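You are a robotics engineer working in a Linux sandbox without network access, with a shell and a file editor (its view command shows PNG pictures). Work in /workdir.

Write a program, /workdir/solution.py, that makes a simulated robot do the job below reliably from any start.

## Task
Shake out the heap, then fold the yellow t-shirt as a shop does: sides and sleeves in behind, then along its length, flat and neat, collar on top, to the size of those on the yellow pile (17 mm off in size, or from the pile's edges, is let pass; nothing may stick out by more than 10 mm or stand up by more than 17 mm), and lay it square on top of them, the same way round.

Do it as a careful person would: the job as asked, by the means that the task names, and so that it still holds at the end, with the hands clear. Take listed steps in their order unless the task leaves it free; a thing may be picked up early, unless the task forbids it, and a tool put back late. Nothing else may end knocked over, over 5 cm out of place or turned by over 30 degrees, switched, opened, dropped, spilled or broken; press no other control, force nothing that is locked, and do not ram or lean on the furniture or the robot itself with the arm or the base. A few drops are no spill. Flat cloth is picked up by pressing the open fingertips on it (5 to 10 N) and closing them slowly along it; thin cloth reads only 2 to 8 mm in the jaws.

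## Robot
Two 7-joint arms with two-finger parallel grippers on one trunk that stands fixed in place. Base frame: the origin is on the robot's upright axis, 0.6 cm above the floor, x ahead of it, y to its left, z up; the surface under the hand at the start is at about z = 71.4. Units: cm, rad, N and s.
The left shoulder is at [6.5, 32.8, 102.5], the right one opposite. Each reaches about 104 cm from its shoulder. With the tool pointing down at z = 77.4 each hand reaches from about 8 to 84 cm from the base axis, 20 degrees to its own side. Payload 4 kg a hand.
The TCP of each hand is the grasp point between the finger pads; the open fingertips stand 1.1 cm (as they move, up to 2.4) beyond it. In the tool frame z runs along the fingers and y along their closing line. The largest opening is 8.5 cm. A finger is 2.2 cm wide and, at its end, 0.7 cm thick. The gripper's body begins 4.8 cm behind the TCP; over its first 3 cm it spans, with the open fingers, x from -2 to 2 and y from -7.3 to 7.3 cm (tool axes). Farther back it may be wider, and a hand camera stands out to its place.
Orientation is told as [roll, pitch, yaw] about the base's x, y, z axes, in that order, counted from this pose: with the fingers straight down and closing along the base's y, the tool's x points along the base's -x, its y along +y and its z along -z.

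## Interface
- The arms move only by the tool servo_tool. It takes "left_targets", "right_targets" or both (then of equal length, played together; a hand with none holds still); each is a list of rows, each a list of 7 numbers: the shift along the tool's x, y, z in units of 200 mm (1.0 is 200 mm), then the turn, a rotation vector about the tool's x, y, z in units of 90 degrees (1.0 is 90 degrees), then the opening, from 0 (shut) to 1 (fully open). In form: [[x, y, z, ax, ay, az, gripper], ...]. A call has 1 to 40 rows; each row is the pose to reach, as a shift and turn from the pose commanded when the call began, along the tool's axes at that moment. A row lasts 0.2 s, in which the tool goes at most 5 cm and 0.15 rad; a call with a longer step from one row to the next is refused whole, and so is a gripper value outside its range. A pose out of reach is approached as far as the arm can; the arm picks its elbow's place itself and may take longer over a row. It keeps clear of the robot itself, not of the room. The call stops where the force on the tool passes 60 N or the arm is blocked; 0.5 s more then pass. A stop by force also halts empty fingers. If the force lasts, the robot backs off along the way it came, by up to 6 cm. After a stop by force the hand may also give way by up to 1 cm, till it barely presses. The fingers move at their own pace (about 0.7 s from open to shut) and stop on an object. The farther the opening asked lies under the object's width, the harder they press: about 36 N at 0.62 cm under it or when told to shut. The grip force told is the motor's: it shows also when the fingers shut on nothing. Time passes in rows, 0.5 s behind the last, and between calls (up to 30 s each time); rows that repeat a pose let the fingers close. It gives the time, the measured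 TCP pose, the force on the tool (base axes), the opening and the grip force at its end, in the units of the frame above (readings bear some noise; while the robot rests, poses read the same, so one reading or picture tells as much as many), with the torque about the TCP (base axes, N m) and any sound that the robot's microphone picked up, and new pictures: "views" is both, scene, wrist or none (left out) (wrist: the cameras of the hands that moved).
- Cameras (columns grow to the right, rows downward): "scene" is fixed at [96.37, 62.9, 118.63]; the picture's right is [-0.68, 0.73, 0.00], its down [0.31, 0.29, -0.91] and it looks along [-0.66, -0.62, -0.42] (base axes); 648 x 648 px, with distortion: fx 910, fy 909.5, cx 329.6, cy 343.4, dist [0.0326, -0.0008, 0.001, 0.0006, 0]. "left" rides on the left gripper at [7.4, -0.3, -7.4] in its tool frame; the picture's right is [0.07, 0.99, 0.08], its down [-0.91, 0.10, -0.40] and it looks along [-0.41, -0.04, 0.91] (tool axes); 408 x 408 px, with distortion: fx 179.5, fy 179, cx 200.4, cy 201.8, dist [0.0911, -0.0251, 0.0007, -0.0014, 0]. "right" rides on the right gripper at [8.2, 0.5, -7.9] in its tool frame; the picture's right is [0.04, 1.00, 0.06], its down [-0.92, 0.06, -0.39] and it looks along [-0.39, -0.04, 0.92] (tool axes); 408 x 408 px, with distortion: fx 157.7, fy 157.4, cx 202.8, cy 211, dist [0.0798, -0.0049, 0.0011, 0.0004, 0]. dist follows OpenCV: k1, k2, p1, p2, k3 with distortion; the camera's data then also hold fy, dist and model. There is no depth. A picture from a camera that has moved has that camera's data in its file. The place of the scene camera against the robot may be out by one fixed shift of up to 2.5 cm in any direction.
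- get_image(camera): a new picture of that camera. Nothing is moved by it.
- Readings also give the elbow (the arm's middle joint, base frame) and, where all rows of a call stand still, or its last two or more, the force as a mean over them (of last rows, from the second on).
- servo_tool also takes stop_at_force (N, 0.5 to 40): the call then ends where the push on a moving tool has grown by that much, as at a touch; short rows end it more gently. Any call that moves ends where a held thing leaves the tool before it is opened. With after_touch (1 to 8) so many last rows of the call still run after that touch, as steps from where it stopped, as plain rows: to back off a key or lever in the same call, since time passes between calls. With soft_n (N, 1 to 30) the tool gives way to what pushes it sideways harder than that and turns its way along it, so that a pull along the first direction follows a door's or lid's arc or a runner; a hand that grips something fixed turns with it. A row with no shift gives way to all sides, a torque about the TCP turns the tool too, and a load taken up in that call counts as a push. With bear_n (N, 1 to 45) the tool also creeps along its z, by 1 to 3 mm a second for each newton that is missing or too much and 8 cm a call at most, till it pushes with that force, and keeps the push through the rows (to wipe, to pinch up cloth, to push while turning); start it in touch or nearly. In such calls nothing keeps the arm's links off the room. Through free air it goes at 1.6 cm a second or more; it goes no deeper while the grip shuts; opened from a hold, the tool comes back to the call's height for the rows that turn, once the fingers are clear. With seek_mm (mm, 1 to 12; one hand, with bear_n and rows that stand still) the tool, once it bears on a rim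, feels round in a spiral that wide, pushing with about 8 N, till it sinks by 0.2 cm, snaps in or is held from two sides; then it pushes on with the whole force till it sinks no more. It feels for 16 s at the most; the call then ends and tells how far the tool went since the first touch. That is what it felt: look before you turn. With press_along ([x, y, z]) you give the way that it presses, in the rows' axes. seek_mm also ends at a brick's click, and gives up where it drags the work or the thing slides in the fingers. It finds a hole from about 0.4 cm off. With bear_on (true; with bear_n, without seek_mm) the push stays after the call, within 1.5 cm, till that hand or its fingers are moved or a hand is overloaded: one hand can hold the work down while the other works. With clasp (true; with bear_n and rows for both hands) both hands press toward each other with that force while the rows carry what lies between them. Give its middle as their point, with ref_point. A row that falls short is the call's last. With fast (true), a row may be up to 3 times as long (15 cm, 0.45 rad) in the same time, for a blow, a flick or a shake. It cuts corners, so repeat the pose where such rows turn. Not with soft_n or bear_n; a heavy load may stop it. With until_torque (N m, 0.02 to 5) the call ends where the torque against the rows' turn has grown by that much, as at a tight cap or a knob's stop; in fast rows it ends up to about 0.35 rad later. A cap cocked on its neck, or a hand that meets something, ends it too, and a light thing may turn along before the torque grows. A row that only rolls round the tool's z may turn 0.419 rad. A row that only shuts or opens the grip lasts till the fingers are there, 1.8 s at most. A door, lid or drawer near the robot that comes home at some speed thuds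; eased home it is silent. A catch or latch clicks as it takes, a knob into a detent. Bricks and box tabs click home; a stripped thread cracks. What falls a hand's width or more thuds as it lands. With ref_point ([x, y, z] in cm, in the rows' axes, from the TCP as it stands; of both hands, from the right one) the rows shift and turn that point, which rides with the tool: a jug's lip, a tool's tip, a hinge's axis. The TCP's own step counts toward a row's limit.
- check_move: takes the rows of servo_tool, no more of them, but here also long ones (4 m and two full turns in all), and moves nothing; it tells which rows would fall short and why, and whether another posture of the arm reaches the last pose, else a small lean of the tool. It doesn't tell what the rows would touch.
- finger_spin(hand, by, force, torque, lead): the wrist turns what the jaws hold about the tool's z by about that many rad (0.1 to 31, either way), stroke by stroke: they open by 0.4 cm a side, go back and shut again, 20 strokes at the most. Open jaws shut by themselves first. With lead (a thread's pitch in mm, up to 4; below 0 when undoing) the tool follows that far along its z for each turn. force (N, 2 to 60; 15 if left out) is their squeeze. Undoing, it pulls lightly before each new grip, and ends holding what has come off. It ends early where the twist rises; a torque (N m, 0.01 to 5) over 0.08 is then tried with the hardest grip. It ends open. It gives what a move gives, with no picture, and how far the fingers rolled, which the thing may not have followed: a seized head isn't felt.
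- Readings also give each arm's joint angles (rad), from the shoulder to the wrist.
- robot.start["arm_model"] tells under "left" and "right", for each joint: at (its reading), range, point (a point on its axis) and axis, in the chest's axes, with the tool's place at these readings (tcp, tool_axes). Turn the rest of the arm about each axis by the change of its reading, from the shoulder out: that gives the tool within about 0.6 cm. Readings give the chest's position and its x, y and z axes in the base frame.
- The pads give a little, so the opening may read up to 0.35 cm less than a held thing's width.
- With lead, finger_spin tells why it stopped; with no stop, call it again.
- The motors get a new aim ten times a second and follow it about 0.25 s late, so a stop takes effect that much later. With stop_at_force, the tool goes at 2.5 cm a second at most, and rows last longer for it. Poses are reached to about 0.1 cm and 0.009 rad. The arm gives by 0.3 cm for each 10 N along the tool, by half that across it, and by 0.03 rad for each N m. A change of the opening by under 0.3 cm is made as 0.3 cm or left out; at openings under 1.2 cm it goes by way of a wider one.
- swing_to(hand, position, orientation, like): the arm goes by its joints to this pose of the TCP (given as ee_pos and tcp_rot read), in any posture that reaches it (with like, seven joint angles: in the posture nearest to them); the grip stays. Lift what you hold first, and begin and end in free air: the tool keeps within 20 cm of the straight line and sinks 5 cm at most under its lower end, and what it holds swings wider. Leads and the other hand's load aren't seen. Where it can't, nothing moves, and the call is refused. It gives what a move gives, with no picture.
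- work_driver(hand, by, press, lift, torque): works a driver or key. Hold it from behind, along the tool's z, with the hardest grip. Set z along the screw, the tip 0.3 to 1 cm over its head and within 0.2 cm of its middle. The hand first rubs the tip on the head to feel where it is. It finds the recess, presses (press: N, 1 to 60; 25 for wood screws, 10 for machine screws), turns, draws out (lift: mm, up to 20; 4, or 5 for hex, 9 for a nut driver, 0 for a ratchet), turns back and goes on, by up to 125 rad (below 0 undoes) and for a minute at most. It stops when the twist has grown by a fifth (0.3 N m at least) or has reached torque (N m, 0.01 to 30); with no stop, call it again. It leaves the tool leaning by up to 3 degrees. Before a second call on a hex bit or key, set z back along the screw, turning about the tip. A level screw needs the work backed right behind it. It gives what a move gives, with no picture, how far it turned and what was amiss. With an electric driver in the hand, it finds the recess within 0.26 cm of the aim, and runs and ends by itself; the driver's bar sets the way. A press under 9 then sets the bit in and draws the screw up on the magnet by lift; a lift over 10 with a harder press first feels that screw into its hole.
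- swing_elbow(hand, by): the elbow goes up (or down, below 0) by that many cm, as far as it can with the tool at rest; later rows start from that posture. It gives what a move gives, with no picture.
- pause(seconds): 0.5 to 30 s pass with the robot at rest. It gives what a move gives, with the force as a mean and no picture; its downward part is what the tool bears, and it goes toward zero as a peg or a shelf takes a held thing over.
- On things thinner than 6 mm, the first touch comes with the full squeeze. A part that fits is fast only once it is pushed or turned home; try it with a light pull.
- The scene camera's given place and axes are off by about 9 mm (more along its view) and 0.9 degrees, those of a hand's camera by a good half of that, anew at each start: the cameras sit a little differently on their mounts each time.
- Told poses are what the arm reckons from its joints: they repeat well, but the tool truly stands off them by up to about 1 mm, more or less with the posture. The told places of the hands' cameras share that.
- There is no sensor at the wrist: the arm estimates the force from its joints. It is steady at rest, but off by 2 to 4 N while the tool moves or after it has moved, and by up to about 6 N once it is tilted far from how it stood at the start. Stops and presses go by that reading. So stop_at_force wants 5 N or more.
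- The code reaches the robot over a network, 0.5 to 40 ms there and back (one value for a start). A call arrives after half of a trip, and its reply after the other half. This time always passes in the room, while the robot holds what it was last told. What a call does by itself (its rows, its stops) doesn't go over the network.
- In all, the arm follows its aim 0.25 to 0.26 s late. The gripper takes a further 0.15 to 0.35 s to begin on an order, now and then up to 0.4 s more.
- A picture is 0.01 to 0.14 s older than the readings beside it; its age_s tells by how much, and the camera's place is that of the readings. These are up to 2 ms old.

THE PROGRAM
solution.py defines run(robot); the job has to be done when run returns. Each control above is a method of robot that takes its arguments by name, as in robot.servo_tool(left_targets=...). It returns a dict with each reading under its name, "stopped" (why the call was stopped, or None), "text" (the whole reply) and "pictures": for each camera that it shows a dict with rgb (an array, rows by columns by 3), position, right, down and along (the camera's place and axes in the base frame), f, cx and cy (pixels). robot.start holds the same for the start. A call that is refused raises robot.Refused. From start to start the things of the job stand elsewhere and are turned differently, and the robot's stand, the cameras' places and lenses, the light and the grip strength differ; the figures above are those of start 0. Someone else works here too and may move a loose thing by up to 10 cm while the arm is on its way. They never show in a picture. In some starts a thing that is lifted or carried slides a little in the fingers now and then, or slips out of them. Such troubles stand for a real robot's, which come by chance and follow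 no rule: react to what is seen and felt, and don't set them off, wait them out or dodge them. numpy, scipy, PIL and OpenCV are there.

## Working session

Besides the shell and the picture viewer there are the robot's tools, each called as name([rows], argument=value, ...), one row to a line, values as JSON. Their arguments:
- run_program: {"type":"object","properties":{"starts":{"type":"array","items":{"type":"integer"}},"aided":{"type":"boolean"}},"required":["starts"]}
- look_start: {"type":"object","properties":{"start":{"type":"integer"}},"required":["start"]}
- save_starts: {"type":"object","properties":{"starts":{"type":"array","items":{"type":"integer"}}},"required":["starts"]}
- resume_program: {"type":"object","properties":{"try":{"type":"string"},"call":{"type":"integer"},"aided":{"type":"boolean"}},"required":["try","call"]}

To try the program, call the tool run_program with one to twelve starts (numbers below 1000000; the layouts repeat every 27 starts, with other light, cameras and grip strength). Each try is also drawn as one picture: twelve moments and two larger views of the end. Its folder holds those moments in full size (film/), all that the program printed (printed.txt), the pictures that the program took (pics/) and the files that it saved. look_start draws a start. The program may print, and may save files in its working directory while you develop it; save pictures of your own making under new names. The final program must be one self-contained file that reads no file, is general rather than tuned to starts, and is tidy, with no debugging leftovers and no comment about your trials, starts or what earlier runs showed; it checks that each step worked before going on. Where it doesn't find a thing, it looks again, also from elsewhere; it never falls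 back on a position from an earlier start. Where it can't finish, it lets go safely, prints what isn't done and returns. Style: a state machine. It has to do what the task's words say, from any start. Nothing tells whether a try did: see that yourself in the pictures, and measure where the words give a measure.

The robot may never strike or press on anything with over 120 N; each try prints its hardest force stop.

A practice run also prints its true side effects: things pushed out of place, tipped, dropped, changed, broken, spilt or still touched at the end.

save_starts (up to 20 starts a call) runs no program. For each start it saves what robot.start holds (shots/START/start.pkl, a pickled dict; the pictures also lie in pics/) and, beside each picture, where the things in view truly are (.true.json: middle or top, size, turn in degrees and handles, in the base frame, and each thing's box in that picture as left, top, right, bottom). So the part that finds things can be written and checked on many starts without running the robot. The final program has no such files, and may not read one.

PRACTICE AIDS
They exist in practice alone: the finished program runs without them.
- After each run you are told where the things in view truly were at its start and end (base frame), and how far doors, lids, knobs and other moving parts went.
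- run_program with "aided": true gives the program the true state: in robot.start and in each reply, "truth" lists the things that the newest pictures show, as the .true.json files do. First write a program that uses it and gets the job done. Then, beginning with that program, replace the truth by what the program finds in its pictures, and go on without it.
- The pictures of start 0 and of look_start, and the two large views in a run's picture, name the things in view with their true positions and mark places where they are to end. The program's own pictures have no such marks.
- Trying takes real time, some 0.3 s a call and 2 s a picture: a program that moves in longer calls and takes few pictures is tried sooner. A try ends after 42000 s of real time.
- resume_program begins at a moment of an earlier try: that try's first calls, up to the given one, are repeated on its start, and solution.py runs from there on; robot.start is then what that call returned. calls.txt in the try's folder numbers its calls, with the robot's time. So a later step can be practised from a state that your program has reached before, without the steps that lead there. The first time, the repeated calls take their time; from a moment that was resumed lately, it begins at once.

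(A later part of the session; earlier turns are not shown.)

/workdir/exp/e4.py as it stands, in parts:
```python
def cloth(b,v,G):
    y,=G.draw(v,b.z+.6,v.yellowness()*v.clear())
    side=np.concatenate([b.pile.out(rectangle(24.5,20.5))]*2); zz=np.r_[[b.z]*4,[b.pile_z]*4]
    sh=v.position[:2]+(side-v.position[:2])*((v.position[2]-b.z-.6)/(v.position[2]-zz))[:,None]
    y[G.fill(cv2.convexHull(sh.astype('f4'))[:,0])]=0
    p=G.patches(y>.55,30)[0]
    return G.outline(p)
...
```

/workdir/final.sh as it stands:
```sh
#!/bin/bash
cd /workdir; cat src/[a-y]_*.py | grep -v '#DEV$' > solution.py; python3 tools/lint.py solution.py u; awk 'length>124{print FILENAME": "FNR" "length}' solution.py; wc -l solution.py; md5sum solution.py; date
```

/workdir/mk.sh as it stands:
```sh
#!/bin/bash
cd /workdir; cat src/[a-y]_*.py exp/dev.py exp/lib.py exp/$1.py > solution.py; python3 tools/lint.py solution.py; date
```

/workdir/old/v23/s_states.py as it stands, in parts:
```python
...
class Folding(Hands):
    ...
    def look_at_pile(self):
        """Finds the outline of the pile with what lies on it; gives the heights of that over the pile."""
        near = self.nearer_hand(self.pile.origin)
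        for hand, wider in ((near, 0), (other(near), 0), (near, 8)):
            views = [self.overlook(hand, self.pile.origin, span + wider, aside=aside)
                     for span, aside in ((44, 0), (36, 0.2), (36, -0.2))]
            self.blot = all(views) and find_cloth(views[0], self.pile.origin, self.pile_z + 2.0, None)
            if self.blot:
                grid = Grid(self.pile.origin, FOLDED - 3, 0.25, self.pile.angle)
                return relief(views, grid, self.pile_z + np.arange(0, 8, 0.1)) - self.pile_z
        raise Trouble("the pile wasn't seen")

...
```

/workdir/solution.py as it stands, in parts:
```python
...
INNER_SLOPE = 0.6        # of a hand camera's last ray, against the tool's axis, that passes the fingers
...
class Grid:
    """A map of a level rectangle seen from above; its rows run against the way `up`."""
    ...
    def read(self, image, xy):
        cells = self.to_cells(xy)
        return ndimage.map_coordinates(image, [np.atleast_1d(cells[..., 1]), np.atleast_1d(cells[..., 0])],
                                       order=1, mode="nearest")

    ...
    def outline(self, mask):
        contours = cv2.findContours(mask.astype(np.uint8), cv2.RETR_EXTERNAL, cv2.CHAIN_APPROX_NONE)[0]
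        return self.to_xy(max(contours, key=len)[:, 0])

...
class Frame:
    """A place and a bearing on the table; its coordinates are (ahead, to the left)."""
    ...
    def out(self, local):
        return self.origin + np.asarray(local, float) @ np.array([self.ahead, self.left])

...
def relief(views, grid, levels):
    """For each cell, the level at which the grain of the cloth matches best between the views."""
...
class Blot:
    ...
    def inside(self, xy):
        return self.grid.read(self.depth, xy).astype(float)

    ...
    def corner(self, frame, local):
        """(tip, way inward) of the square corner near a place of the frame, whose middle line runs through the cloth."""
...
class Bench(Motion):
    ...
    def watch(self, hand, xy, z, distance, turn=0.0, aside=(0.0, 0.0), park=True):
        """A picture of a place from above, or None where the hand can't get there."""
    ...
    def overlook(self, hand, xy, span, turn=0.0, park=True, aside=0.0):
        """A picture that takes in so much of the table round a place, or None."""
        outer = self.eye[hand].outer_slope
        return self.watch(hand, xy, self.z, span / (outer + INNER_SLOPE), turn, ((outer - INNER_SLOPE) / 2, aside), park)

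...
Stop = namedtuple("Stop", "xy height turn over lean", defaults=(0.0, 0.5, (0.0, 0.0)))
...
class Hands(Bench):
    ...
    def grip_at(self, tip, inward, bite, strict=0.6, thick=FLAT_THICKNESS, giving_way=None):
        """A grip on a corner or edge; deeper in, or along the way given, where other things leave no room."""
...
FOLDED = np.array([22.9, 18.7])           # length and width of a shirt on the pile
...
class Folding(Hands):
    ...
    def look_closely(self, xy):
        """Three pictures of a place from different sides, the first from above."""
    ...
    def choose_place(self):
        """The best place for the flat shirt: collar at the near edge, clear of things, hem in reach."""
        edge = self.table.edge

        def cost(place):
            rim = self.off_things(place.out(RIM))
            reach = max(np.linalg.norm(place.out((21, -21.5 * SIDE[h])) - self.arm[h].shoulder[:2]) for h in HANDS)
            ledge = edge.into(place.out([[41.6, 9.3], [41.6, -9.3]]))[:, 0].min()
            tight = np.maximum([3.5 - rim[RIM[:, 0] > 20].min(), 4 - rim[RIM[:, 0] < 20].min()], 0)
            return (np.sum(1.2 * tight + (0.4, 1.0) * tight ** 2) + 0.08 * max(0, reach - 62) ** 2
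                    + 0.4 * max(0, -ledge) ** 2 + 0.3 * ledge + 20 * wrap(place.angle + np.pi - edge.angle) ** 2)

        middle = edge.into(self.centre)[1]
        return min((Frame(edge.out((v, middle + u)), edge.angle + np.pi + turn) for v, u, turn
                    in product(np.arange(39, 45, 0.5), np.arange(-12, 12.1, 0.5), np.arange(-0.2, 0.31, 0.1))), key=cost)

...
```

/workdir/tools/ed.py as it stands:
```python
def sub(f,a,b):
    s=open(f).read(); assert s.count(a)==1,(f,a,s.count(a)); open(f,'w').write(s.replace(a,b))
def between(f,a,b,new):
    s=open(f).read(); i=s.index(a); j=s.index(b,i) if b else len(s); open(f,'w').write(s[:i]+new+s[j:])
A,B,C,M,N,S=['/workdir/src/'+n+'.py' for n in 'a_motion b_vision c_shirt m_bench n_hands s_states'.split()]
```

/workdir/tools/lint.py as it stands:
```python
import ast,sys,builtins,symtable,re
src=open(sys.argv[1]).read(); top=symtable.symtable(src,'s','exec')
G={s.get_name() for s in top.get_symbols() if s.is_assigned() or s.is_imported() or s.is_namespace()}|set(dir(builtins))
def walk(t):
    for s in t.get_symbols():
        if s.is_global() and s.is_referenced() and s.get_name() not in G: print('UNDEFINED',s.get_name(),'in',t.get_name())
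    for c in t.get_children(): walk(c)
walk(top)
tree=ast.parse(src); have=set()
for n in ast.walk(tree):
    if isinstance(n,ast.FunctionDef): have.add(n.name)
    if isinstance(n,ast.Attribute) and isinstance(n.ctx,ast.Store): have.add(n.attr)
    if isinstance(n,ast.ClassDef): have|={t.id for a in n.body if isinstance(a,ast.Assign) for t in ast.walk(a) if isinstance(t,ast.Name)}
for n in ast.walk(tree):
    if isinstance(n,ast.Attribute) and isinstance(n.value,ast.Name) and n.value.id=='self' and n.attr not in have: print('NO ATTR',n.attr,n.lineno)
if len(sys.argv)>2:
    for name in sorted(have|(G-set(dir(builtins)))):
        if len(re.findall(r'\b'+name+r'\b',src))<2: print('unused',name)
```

```bash
cd /workdir && cat src/b_vision.py; cat exp/dev.py
```

```text
# ---------------------------------------------------------------- seeing

INNER_SLOPE = 0.6        # of a hand camera's last ray, against the tool's axis, that passes the fingers
RED = 0.55               # log(red / green) over the table's that parts the print's red from the cloth


class Eye:
    """What has been learnt about one hand's camera."""

    def __init__(self):
        self.mount = np.zeros(6)            # shift and turn from the told place, in its own axes
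        self.table_tint = np.zeros(2)       # log(red / green), log(green / blue)
        self.cloth_tint = 0.85              # log(green / blue) of the cloth over the table's
        self.outer_slope = 0.4              # of its last ray on the side away from the fingers


class View:
    """A picture of a hand's camera, with the camera's place."""

    def __init__(self, picture, eye, tool_axes):
        self.rgb = np.asarray(picture["rgb"])
        self.eye = eye
        self.tool_axes = tool_axes
        self.told = (np.array(picture["position"], float),
                     np.array([picture["right"], picture["down"], picture["along"]], float).T)
        self.matrix = np.array([[picture["f"], 0, picture["cx"]],
                                [0, picture.get("fy", picture["f"]), picture["cy"]], [0, 0, 1]], float)
        self.dist = np.array(picture.get("dist", np.zeros(5)), float)
        self.logs = np.log(cv2.GaussianBlur(self.rgb.astype(np.float32), (0, 0), 0.7) + 4)
        self.remount(eye.mount)

    def remount(self, mount):
        position, axes = self.told
        self.position = position + axes @ mount[:3]
        self.axes = axes @ cv2.Rodrigues(mount[3:])[0]

    def pixels(self, points):
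        """Where points of the base frame show; far outside the picture if they don't."""
        local = (points - self.position.astype(points.dtype)) @ self.axes.astype(points.dtype)
        depth = np.maximum(local[..., 2], 0.1)
        x, y = local[..., 0] / depth, local[..., 1] / depth
        k1, k2, p1, p2, k3 = self.dist.tolist()
        r2 = np.minimum(x * x + y * y, 4.0)
        gain = 1 + r2 * (k1 + r2 * (k2 + r2 * k3))
        (fx, _, cx), (_, fy, cy) = self.matrix[:2].tolist()
        u = fx * (x * gain + 2 * p1 * x * y + p2 * (r2 + 2 * x * x)) + cx
        v = fy * (y * gain + 2 * p2 * x * y + p1 * (r2 + 2 * y * y)) + cy
        return np.stack([np.where(r2 < 3.0, u, -1000), v], -1)

    def clear(self):
        """The part of the picture that the hand itself doesn't hide."""
        ray = self.tool_axes @ [-INNER_SLOPE, 0, 1]
        mask = np.zeros(self.rgb.shape[:2], np.float32)
        mask[2:int(self.pixels(self.position + ray)[1]), 2:-2] = 1
        return mask

    def outer_slope(self):
        slopes = np.arange(0.1, 0.8, 0.01)
        rows = self.pixels(self.position + np.c_[slopes, 0 * slopes, 0 * slopes + 1] @ self.tool_axes.T)[:, 1]
        return slopes[np.argmin(np.abs(rows - 12))]

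    def tints(self):
        """How much redder and how much yellower than the table each pixel is."""
        red, green, blue = np.moveaxis(self.logs, -1, 0)
        redder, yellower = self.eye.table_tint.tolist()
        return red - green - redder, green - blue - yellower

    def yellowness(self):
        """About 1 on the cloth and 0 on the table."""
        redder, yellower = self.tints()
        share = (1 - np.exp(-yellower)) / float(1 - np.exp(-self.eye.cloth_tint))
        hue = (redder < np.minimum(0.7 * yellower, RED)) & (redder > -0.12)
        return np.where(hue, share, np.minimum(share, 0)).astype(np.float32)

    def redness(self):
        return (self.tints()[0] > RED).astype(np.float32)

    def bareness(self):
        """1 where the picture is smooth and has the table's colour."""
        redder, yellower = (cv2.GaussianBlur(t, (0, 0), 1.5) for t in self.tints())
        rough = ndimage.gaussian_gradient_magnitude(self.logs[..., 2], 1.2)
        return ((np.abs(redder) < 0.07) & (np.abs(yellower) < 0.15) & (rough < 0.035)).astype(np.float32)


class Grid:
    """A map of a level rectangle seen from above; its rows run against the way `up`."""

    def __init__(self, centre, size, cell, up=0.0):
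        self.cell = cell
        self.shape = (int(size[0] / cell), int(size[1] / cell))
        self.steps = -cell * np.array([across(heading(up)), heading(up)])
        self.corner = np.asarray(centre[:2]) - np.array(self.shape[::-1]) / 2 @ self.steps
        rows, cols = np.indices(self.shape)
        self.points = self.to_xy(np.stack([cols, rows], -1)).astype(np.float32)

    def to_xy(self, cells):
        return self.corner + np.asarray(cells, float) @ self.steps

    def to_cells(self, xy):
        return (np.asarray(xy) - self.corner) @ self.steps.T / self.cell ** 2

    def draw(self, view, z, *images):
        """Images of the view, laid on the level z."""
        uv = view.pixels(np.dstack([self.points, np.full(self.shape, z, np.float32)])).astype(np.float32)
        return [cv2.remap(image, uv, None, cv2.INTER_LINEAR) for image in images]

    def read(self, image, xy):
        cells = self.to_cells(xy)
        return ndimage.map_coordinates(image, [np.atleast_1d(cells[..., 1]), np.atleast_1d(cells[..., 0])],
                                       order=1, mode="nearest")

    def fill(self, polygon):
        corners = np.round(16 * self.to_cells(polygon)).astype(np.int32)
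        return cv2.fillPoly(np.zeros(self.shape, np.uint8), [corners], 1, shift=4) > 0

    def depth(self, mask):
        """How far inside the mask each cell lies; below 0 outside."""
        inside = cv2.distanceTransform(mask.astype(np.uint8), cv2.DIST_L2, 5)
        outside = cv2.distanceTransform((~mask).astype(np.uint8), cv2.DIST_L2, 5)
        return self.cell * np.clip(np.where(mask, inside - 0.5, 0.5 - outside), -1e4, 1e4)

    def grown(self, mask, by):
        return self.depth(mask) > -by

    def area(self, mask):
        return np.count_nonzero(mask) * self.cell ** 2

    def patches(self, mask, least):
        """The connected parts of the mask with at least that area, largest first."""
        _, labels, stats, _ = cv2.connectedComponentsWithStats(mask.astype(np.uint8), connectivity=4)
        areas = stats[1:, cv2.CC_STAT_AREA] * self.cell ** 2
        return [labels == k + 1 for k in np.argsort(-areas) if areas[k] >= least]

    def middle(self, mask):
        return self.points[mask].mean(0, dtype=float)

    def outline(self, mask):
        contours = cv2.findContours(mask.astype(np.uint8), cv2.RETR_EXTERNAL, cv2.CHAIN_APPROX_NONE)[0]
        return self.to_xy(max(contours, key=len)[:, 0])

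    def hull(self, mask):
        return self.to_xy(cv2.convexHull(cv2.findNonZero(mask.astype(np.uint8)))[:, 0])


class Frame:
    """A place and a bearing on the table; its coordinates are (ahead, to the left)."""

    def __init__(self, origin, angle):
        self.origin, self.angle = np.array(origin[:2], float), float(angle)
        self.ahead = heading(angle)
        self.left = across(self.ahead)

    def out(self, local):
        return self.origin + np.asarray(local, float) @ np.array([self.ahead, self.left])

    def into(self, xy):
        return (np.asarray(xy, float) - self.origin) @ np.array([self.ahead, self.left]).T

    @staticmethod
    def matching(local, xy):
        """The frame that brings the local points nearest to the seen ones."""
        a, b = local - local.mean(0), xy - xy.mean(0)
        angle = np.arctan2((a[:, 0] * b[:, 1] - a[:, 1] * b[:, 0]).sum(), (a * b).sum())
        return Frame(xy.mean(0) - Frame((0, 0), angle).out(local.mean(0)), angle)


# The print's white spots (small hub, window, large hub) from a folded shirt's middle, collar ahead.
PRINT_SPOTS = np.array([[-6.1, -3.6], [-0.5, 2.35], [-5.0, 3.0]])


def find_prints(view, centre, span, z):
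    """The white spots of each whole print that lies flat on the level z."""
    grid = Grid(centre, (span, span), max(0.15, span / 600))
    yellow, red, blue = grid.draw(view, z, view.yellowness(), view.redness(), view.rgb[..., 2].astype(np.float32))
    found = []
    for cloth in grid.patches(yellow > 0.5, 150):
        inner = grid.fill(grid.outline(cloth)) & ~cloth
        if grid.area(inner) < 25 or grid.area(inner & (red > 0.5)) < 3:
            continue
        white = inner & (blue > 0.4 * np.median(blue[cloth]) + 0.6 * np.percentile(blue[inner], 95))
        spots = np.array([grid.middle(s) for s in grid.patches(white, 0.3)[:3]])
        if len(spots) < 3:
            continue
        spots = spots[np.argsort(np.linalg.norm(np.roll(spots, 1, 0) - np.roll(spots, 2, 0), axis=1))]
        if np.abs(Frame.matching(PRINT_SPOTS, spots).out(PRINT_SPOTS) - spots).max() < 0.8:
            found.append(spots)
    return found


def learn_colours(view, pile, z):
    """Takes the tints of table and cloth for the view's camera from the pile and its surroundings."""
    grid = Grid(pile.origin, (44, 44), 0.4)
    logs, clear = grid.draw(view, z, view.logs, view.clear())
    depth = grid.depth(grid.fill(pile.out(rectangle(21, 18))))
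    tints = -np.diff(logs, axis=2)
    ring, top = (clear > 0.99) & (depth < -4) & (depth > -8), (clear > 0.99) & (depth > 1) & (depth < 3)
    if grid.area(ring) > 100 and grid.area(top) > 30:
        view.eye.table_tint = np.median(tints[ring], 0)
        view.eye.cloth_tint = float(np.median(tints[top][:, 1]) - view.eye.table_tint[1])


Sighting = namedtuple("Sighting", "view spots pixels")


def calibrate(sightings, z, felt_z=None):
    """Fits the cameras' mounts and the spots' place to the sightings; gives the spots and their height."""
    eyes = list(dict.fromkeys(s.view.eye for s in sightings))
    spread = np.tile([0.4, 0.4, 0.8, 0.008, 0.008, 0.008], len(eyes))

    def misfit(x):
        points = np.c_[x[:6].reshape(3, 2), [x[6]] * 3]
        errors = [x[7:] / spread, [(x[6] - z) / 2 if felt_z is None else (x[6] - felt_z) / 0.1]]
        for view, _, pixels in sightings:
            view.remount(x[7:].reshape(-1, 6)[eyes.index(view.eye)])
            errors.append((view.pixels(points) - pixels).ravel() / 0.3)
        return np.concatenate(errors)

    guess = np.r_[np.median([s.spots for s in sightings], 0).ravel(), z, 0 * spread]
    fit = optimize.least_squares(misfit, guess, loss="soft_l1", max_nfev=80)
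    if np.abs(fit.fun).max() > 8:
        return None
    for eye, mount in zip(eyes, fit.x[7:].reshape(-1, 6)):
        eye.mount = mount
    return fit.x[:6].reshape(3, 2), float(fit.x[6])


class Table:
    """The table's top round the shirt: where it is bare, and its near edge."""

    def __init__(self, views, heap, z):
        self.grid = grid = Grid(heap, (130, 130), 0.5)
        near = np.linalg.norm(grid.points - heap, axis=2)
        bare, cloth = np.zeros(grid.shape, bool), np.zeros(grid.shape, bool)
        for view in views:
            smooth, yellow = grid.draw(view, z, view.bareness() * view.clear(), view.yellowness())
            for patch in grid.patches(grid.grown(smooth > 0.5, -0.7), 500):
                if near[patch].min() < 20:
                    bare |= grid.grown(patch, 1.2)
            for patch in grid.patches(yellow > 0.6, 80):
                if near[patch].min() < 5:
                    cloth |= grid.fill(grid.hull(patch))
        if grid.area(bare) < 1000:
            raise Trouble("the table round the shirt wasn't seen")
        hull = grid.hull(bare)
        self.top = grid.depth(grid.fill(hull))
        free = (bare | grid.grown(cloth, 3.5)) & (self.top > 0)
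        self.free = ~np.any(grid.patches(~free, 8), 0)
        self.room = grid.depth(self.free)
        self.edge = self.near_edge(grid.outline(self.top > 0), grid.depth(bare), heap)
        self.clear = grid.depth(self.free | (self.edge.into(grid.points)[..., 0] < 2.5))

    def off_things(self, xy):
        """How far these places lie from the other things."""
        return self.grid.read(self.clear, xy)

    def near_edge(self, rim, bare_depth, heap):
        """A frame on the edge that faces the robot, pointing across the table."""
        rim = rim[self.grid.read(bare_depth, rim) > -0.8]
        best = (0, None)
        for angle in angle_of(heap) + np.radians(np.arange(-60, 60, 1.0)):
            offsets = rim @ heading(angle)
            on = offsets < offsets.min() + 1.5
            best = max(best, (on.sum(), on), key=lambda b: b[0])
        points = rim[best[1]]
        ahead = np.linalg.svd(points - points.mean(0), full_matrices=False)[2][1]
        ahead *= np.sign(ahead @ (heap - points.mean(0)))
        return Frame(heap - ((heap - points.mean(0)) @ ahead) * ahead, angle_of(ahead))


def find_heap(views, pile, z):
    """The middle of the largest yellow patch that lies on bare table and isn't the pile, or None."""
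    grid = Grid((60, 0), (110, 190), 0.5)
    best = (0, None)
    for view in views:
        yellow, bare = grid.draw(view, z + 3, view.yellowness() * view.clear(), view.bareness())
        yellow[grid.fill(pile.out(rectangle(27, 23)))] = 0
        for patch in grid.patches(yellow > 0.7, 80):
            ring = grid.grown(patch, 6) & ~grid.grown(patch, 3)
            if bare[ring].mean() > 0.35:
                best = max(best, (grid.area(patch), grid.middle(patch)), key=lambda b: b[0])
    return best[1]


def find_cloth(view, centre, z, hidden):
    """The largest yellow silhouette on the level z, without the box whose corners are given; or None."""
    grid = Grid(centre, (84, 84), 0.2)
    yellow, red, green = grid.draw(view, z, view.yellowness(), view.redness(), view.logs[..., 1])
    if hidden is not None:
        rays = hidden - view.position
        shadow = view.position[:2] + rays[:, :2] * (z - view.position[2]) / rays[:, 2:]
        yellow[grid.fill(cv2.convexHull(shadow.astype(np.float32))[:, 0])] = 0
    patches = grid.patches(yellow > 0.55, 30)
    if not patches:
        return None
    mask = grid.fill(grid.outline(patches[0]))
    inked = np.zeros_like(mask)
    for hole in grid.patches(grid.grown(grid.grown(mask, 6), -6) & ~patches[0], 0.5):
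        if grid.area(hole & (red > 0.5)) > max(0.3, 0.08 * grid.area(hole)):
            inked |= hole
    return Blot(grid, mask | inked, inked, inked & (red < 0.1) & (green < np.median(green[mask]) - 0.5))


def relief(views, grid, levels):
    """For each cell, the level at which the grain of the cloth matches best between the views."""
    def blurred(image, by):
        return cv2.GaussianBlur(image, (0, 0), by)

    def likeness(a, b):
        ab, aa, bb = (blurred(image, 1 / grid.cell) for image in (a * b, a * a, b * b))
        return ab / np.sqrt(aa * bb + 1e-6)

    grains = []
    for view in views:
        shade = np.log(view.rgb[..., :2].mean(2, dtype=np.float32) + 4)
        grain = blurred(shade, 0.6) - blurred(shade, 2.5)
        grains.append(grain / np.sqrt(blurred(grain * grain, 3) + 1e-5))
    matches = []
    for z in levels:
        drawn = [grid.draw(view, z, grain)[0] for view, grain in zip(views, grains)]
        matches.append(sum(likeness(*pair) for pair in combinations(drawn, 2)))
    return levels[np.argmax(matches, 0)]

import time as _time, pickle as _pickle
np.set_printoptions(precision=2, suppress=True, linewidth=160)
import builtins as _b, traceback as _tb
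_LOG=None
def print(*a,**k):
    global _LOG
    if _LOG is None: _LOG=open('log.txt','w')
    k['file']=_LOG; k['flush']=True; _b.print(*a,**k)
class Spy:
    """development wrapper: logs calls and keeps pictures"""
    def __init__(s, robot):
        s._r=robot; s.start=robot.start; s.Refused=robot.Refused; s.n=0; s.t0=_time.time(); s.last=robot.start; s.truth=None
        if 'left_ee_pos' not in s.start:
            o=s.pause(seconds=.5); s.start={**s.start,**o}
        s._truth(s.start)
    def _truth(s,o):
        for t in o.get('truth') or []:
            if t['name']=='yellow t-shirt': s.truth=t; return t
    def __getattr__(s,name):
        f=getattr(s._r,name)
        def call(**kw):
            try: o=f(**kw)
            except s.Refused as e:
                print(f'   #{s.n}+ {name} REFUSED {e}',flush=True); raise
            s.n+=1
            extra={k:v for k,v in kw.items() if not k.endswith('targets') and k not in('like','orientation','position')}
            n=[k[0]+str(len(v)) for k,v in kw.items() if k.endswith('targets')]
            line=f"   #{s.n} {name} {' '.join(n)} {extra or ''} t={o.get('time','')} real={_time.time()-s.t0:.0f}"
            if 'left_ee_pos' in o:
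                s.last=o
                for h in HANDS:
                    if h+'_targets' in kw or kw.get('hand')==h or name=='pause':
                        line+=f" | {h[0]} {o[h+'_ee_pos']} F{o[h+'_contact_force']} o={o[h+'_opening']}"
            odd=[l for l in o['text'].split('\n') if not l.startswith(('time','left_','right_','chest','taken')) and 'joints allow' not in l]
            print(line,*[l[:230] for l in odd],flush=True)
            if o.get('pictures'):
                t=s._truth(o)
                if t: print('      truth',t['own_corners'],'neck',t['neck'],'open',t['lies_open'],'top',t['top_z'],{k:v for k,v in t.items() if k not in('name','centre','corners','top_z','own_corners','lies_open','neck','box')} or '')
                _pickle.dump({'pictures':o['pictures'],'truth':o.get('truth'),'state':{k:v for k,v in s.last.items() if k not in('pictures','truth')}},open(f'c{s.n:03d}.pkl','wb'))
            return o
        return call
def run(robot):
    try: main(robot)
    except Exception as e:
        print(_tb.format_exc()); _b.print('EXC',repr(e)[:150])
        if type(robot).__name__=='Mock': raise

import os as _os
def start_number():
    d=_os.getcwd(); return int(d.rsplit('start',1)[1]) if 'start' in d else int(_os.environ['START'])
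def restore(b,run):
    S=_pickle.load(open(f'/workdir/runs/{run}/survey.pkl','rb'))
    for h in HANDS: vars(b.eye[h]).update(S['eye'][h])
    b.z,b.pile_z,b.centre=S['z'],S['pile_z'],S['centre']; b.pile=Frame(S['pile']['origin'],S['pile']['angle'])
    t=b.table=object.__new__(Table); t.grid=Grid(S['heap'],(130,130),.5); t.top,t.room=S['top'],S['room']; t.free=t.room>0; t.edge=Frame(S['edge']['origin'],S['edge']['angle'])
```

```bash
cd /workdir && ./final.sh && sed -n '1033p;1445p;1572p' solution.py && awk 'length>120{print FNR": "length}' solution.py | tr '\n' ' '
```

```text
unused ARMPIT
unused CUFF
unused LEAN_Y
unused NECK
unused SHOULDER
unused X
solution.py: 1033 125
solution.py: 1445 129
solution.py: 1572 125
1636 solution.py
bb92d71ec11ad7ecff0803168f272377  solution.py
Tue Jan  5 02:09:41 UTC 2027
                lean = Frame((0, 0), cloth.angle + stop.turn).out(lying * (flat, abs(flat)) + (0, (1 - abs(flat)) * hanging))
        laying = ([(back - 6, 48), (back + 5, 44), (back + 3, 12), (back / 2, 9)] if by_edge else [(26, 48), (26, 36), (15, 18)])
                           + [Stop(pile.out((ahead, 1.07 * y)), top + height, turn, over) for ahead, height, over in laying])
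731: 121 853: 121 944: 122 1033: 125 1240: 124 1288: 121 1335: 122 1351: 123 1395: 124 1445: 129 1570: 122 1572: 125 1587: 122 
```

```bash
cd /workdir && sed -n '731p;853p;944p;1240p;1288p;1335p;1351p;1395p;1570p;1587p' solution.py
```

```text
        """(tip, way inward) of the square corner near a place of the frame, whose middle line runs through the cloth."""
        return self.watch(hand, xy, self.z, span / (outer + INNER_SLOPE), turn, ((outer - INNER_SLOPE) / 2, aside), park)
LEANS = [np.arange(*limits) for limits in ((0, 0.24, 0.05), (0.25, 0.69, 0.05), (0.7, 1.06, 0.05), (-0.25, -0.64, -0.05))]
            views = [self.overlook(hand, xy, span + wider, aside=aside) for span, aside in ((44, 0), (36, 0.2), (36, -0.2))]
                    in product(np.arange(39, 45, 0.5), np.arange(-12, 12.1, 0.5), np.arange(-0.2, 0.31, 0.1))), key=cost)
            a, b = max(product(ends, blot.outline[x < x.min() + 2.5]), key=lambda pair: np.linalg.norm(pair[0] - pair[1]))
        heights = ndimage.median_filter(relief(self.look_closely(middle), grid, self.z + np.arange(0, 9, 0.1)), 7) - self.z
        grips = [self.grip_at(*corner, 2.6, strict=0.5) for corner in sorted(self.corners, key=lambda c: -c[0] @ edge.left)]
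            laying = (-15, 23, 0.5), (-15, 19, 0.5), (-3, 13, 0.65), (4, 6, 0.85), (8.1 + held[:, 0].mean() - x, 1.8, 1.0)
        top = relief(views, Grid(self.pile.origin, FOLDED - 3, 0.25, self.pile.angle), self.pile_z + np.arange(0, 8, 0.1))
```

```bash
cd /workdir && cat > /tmp/e.py <<'E'
exec(open('tools/ed.py').read())
sub(C,'''"""(tip, way inward) of the square corner near a place of the frame, whose middle line runs through the cloth."""''','''"""(tip, way inward) of the square corner near a place of a frame whose middle line runs through the cloth."""''')
sub(M,'''        return self.watch(hand, xy, self.z, span / (outer + INNER_SLOPE), turn, ((outer - INNER_SLOPE) / 2, aside), park)''',
'''        distance, middle = span / (outer + INNER_SLOPE), (outer - INNER_SLOPE) / 2
        return self.watch(hand, xy, self.z, distance, turn, (middle, aside), park)''')
sub(N,'''LEANS = [np.arange(*limits) for limits in ((0, 0.24, 0.05), (0.25, 0.69, 0.05), (0.7, 1.06, 0.05), (-0.25, -0.64, -0.05))]''',
'''LEANS = [np.arange(*limits)
         for limits in ((0, 0.24, 0.05), (0.25, 0.69, 0.05), (0.7, 1.06, 0.05), (-0.25, -0.64, -0.05))]''')
sub(N,'''                lean = Frame((0, 0), cloth.angle + stop.turn).out(lying * (flat, abs(flat)) + (0, (1 - abs(flat)) * hanging))
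''','''                lean = lying * (flat, abs(flat)) + (0, (1 - abs(flat)) * hanging)
                lean = Frame((0, 0), cloth.angle + stop.turn).out(lean)
''')
sub(S,'''            views = [self.overlook(hand, xy, span + wider, aside=aside) for span, aside in ((44, 0), (36, 0.2), (36, -0.2))]''',
'''            views = [self.overlook(hand, xy, span + wider, aside=aside)
                     for span, aside in ((44, 0), (36, 0.2), (36, -0.2))]''')
sub(S,'''        return min((Frame(edge.out((v, middle + u)), edge.angle + np.pi + turn) for v, u, turn
                    in product(np.arange(39, 45, 0.5), np.arange(-12, 12.1, 0.5), np.arange(-0.2, 0.31, 0.1))), key=cost)''',
'''        choices = product(np.arange(39, 45, 0.5), np.arange(-12, 12.1, 0.5), np.arange(-0.2, 0.31, 0.1))
        return min((Frame(edge.out((v, middle + u)), edge.angle + np.pi + turn) for v, u, turn in choices), key=cost)''')
sub(S,'''            a, b = max(product(ends, blot.outline[x < x.min() + 2.5]), key=lambda pair: np.linalg.norm(pair[0] - pair[1]))''',
'''            diagonals = product(ends, blot.outline[x < x.min() + 2.5])
            a, b = max(diagonals, key=lambda pair: np.linalg.norm(pair[0] - pair[1]))''')
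sub(S,'''        heights = ndimage.median_filter(relief(self.look_closely(middle), grid, self.z + np.arange(0, 9, 0.1)), 7) - self.z
        heights = heights.ravel() * (self.blot.inside(grid.points).ravel() > 2)''',
'''        heights = relief(self.look_closely(middle), grid, self.z + np.arange(0, 9, 0.1)) - self.z
        heights = ndimage.median_filter(heights, 7).ravel() * (self.blot.inside(grid.points).ravel() > 2)''')
sub(S,'''        grips = [self.grip_at(*corner, 2.6, strict=0.5) for corner in sorted(self.corners, key=lambda c: -c[0] @ edge.left)]''',
'''        corners = sorted(self.corners, key=lambda corner: -corner[0] @ edge.left)
        grips = [self.grip_at(*corner, 2.6, strict=0.5) for corner in corners]''')
sub(S,'''        laying = ([(back - 6, 48), (back + 5, 44), (back + 3, 12), (back / 2, 9)] if by_edge else [(26, 48), (26, 36), (15, 18)])
''','''        laying = [(26, 48), (26, 36), (15, 18)]
        if by_edge:
            laying = [(back - 6, 48), (back + 5, 44), (back + 3, 12), (back / 2, 9)]
''')
sub(S,'''            laying = (-15, 23, 0.5), (-15, 19, 0.5), (-3, 13, 0.65), (4, 6, 0.85), (8.1 + held[:, 0].mean() - x, 1.8, 1.0)
            courses.append([Stop(packet.out((x + ahead, y)), height, 0, over) for ahead, height, over in lifting]
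                           + [Stop(pile.out((ahead, 1.07 * y)), top + height, turn, over) for ahead, height, over in laying])''',
'''            last = 8.1 + held[:, 0].mean() - x
            laying = (-15, 23, 0.5), (-15, 19, 0.5), (-3, 13, 0.65), (4, 6, 0.85), (last, 1.8, 1.0)
            courses.append([Stop(packet.out((x + ahead, y)), up, 0, over) for ahead, up, over in lifting]
                           + [Stop(pile.out((ahead, 1.07 * y)), top + up, turn, over) for ahead, up, over in laying])''')
sub(S,'''        top = relief(views, Grid(self.pile.origin, FOLDED - 3, 0.25, self.pile.angle), self.pile_z + np.arange(0, 8, 0.1))
''','''        grid = Grid(self.pile.origin, FOLDED - 3, 0.25, self.pile.angle)
        top = relief(views, grid, self.pile_z + np.arange(0, 8, 0.1))
''')
E
python3 /tmp/e.py && ./mk.sh f2 && OMP_NUM_THREADS=1 python3 tools/mock.py 0 5 12 21 && cp -r src old/v24 && ./final.sh && awk 'length>120{print FNR": "length}' solution.py | tr '\n' ' '
```

```text
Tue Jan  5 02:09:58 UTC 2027
0 t=339 cpu=22 finish 26          the shirt didn't lie neatly on the pile          the shirt didn't lie neatly on the pile DONE True
5 t=331 cpu=20 finish 26          the shirt didn't lie neatly on the pile          the shirt didn't lie neatly on the pile DONE True
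12 t=341 cpu=19 finish 26          the shirt didn't lie neatly on the pile          the shirt didn't lie neatly on the pile DONE True
21 t=341 cpu=19 finish 26          the shirt didn't lie neatly on the pile          the shirt didn't lie neatly on the pile DONE True
unused ARMPIT
unused CUFF
unused LEAN_Y
unused NECK
unused SHOULDER
unused X
1646 solution.py
d5181a074f01c44fab1cfcc06f159baf  solution.py
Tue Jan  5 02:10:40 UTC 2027
```

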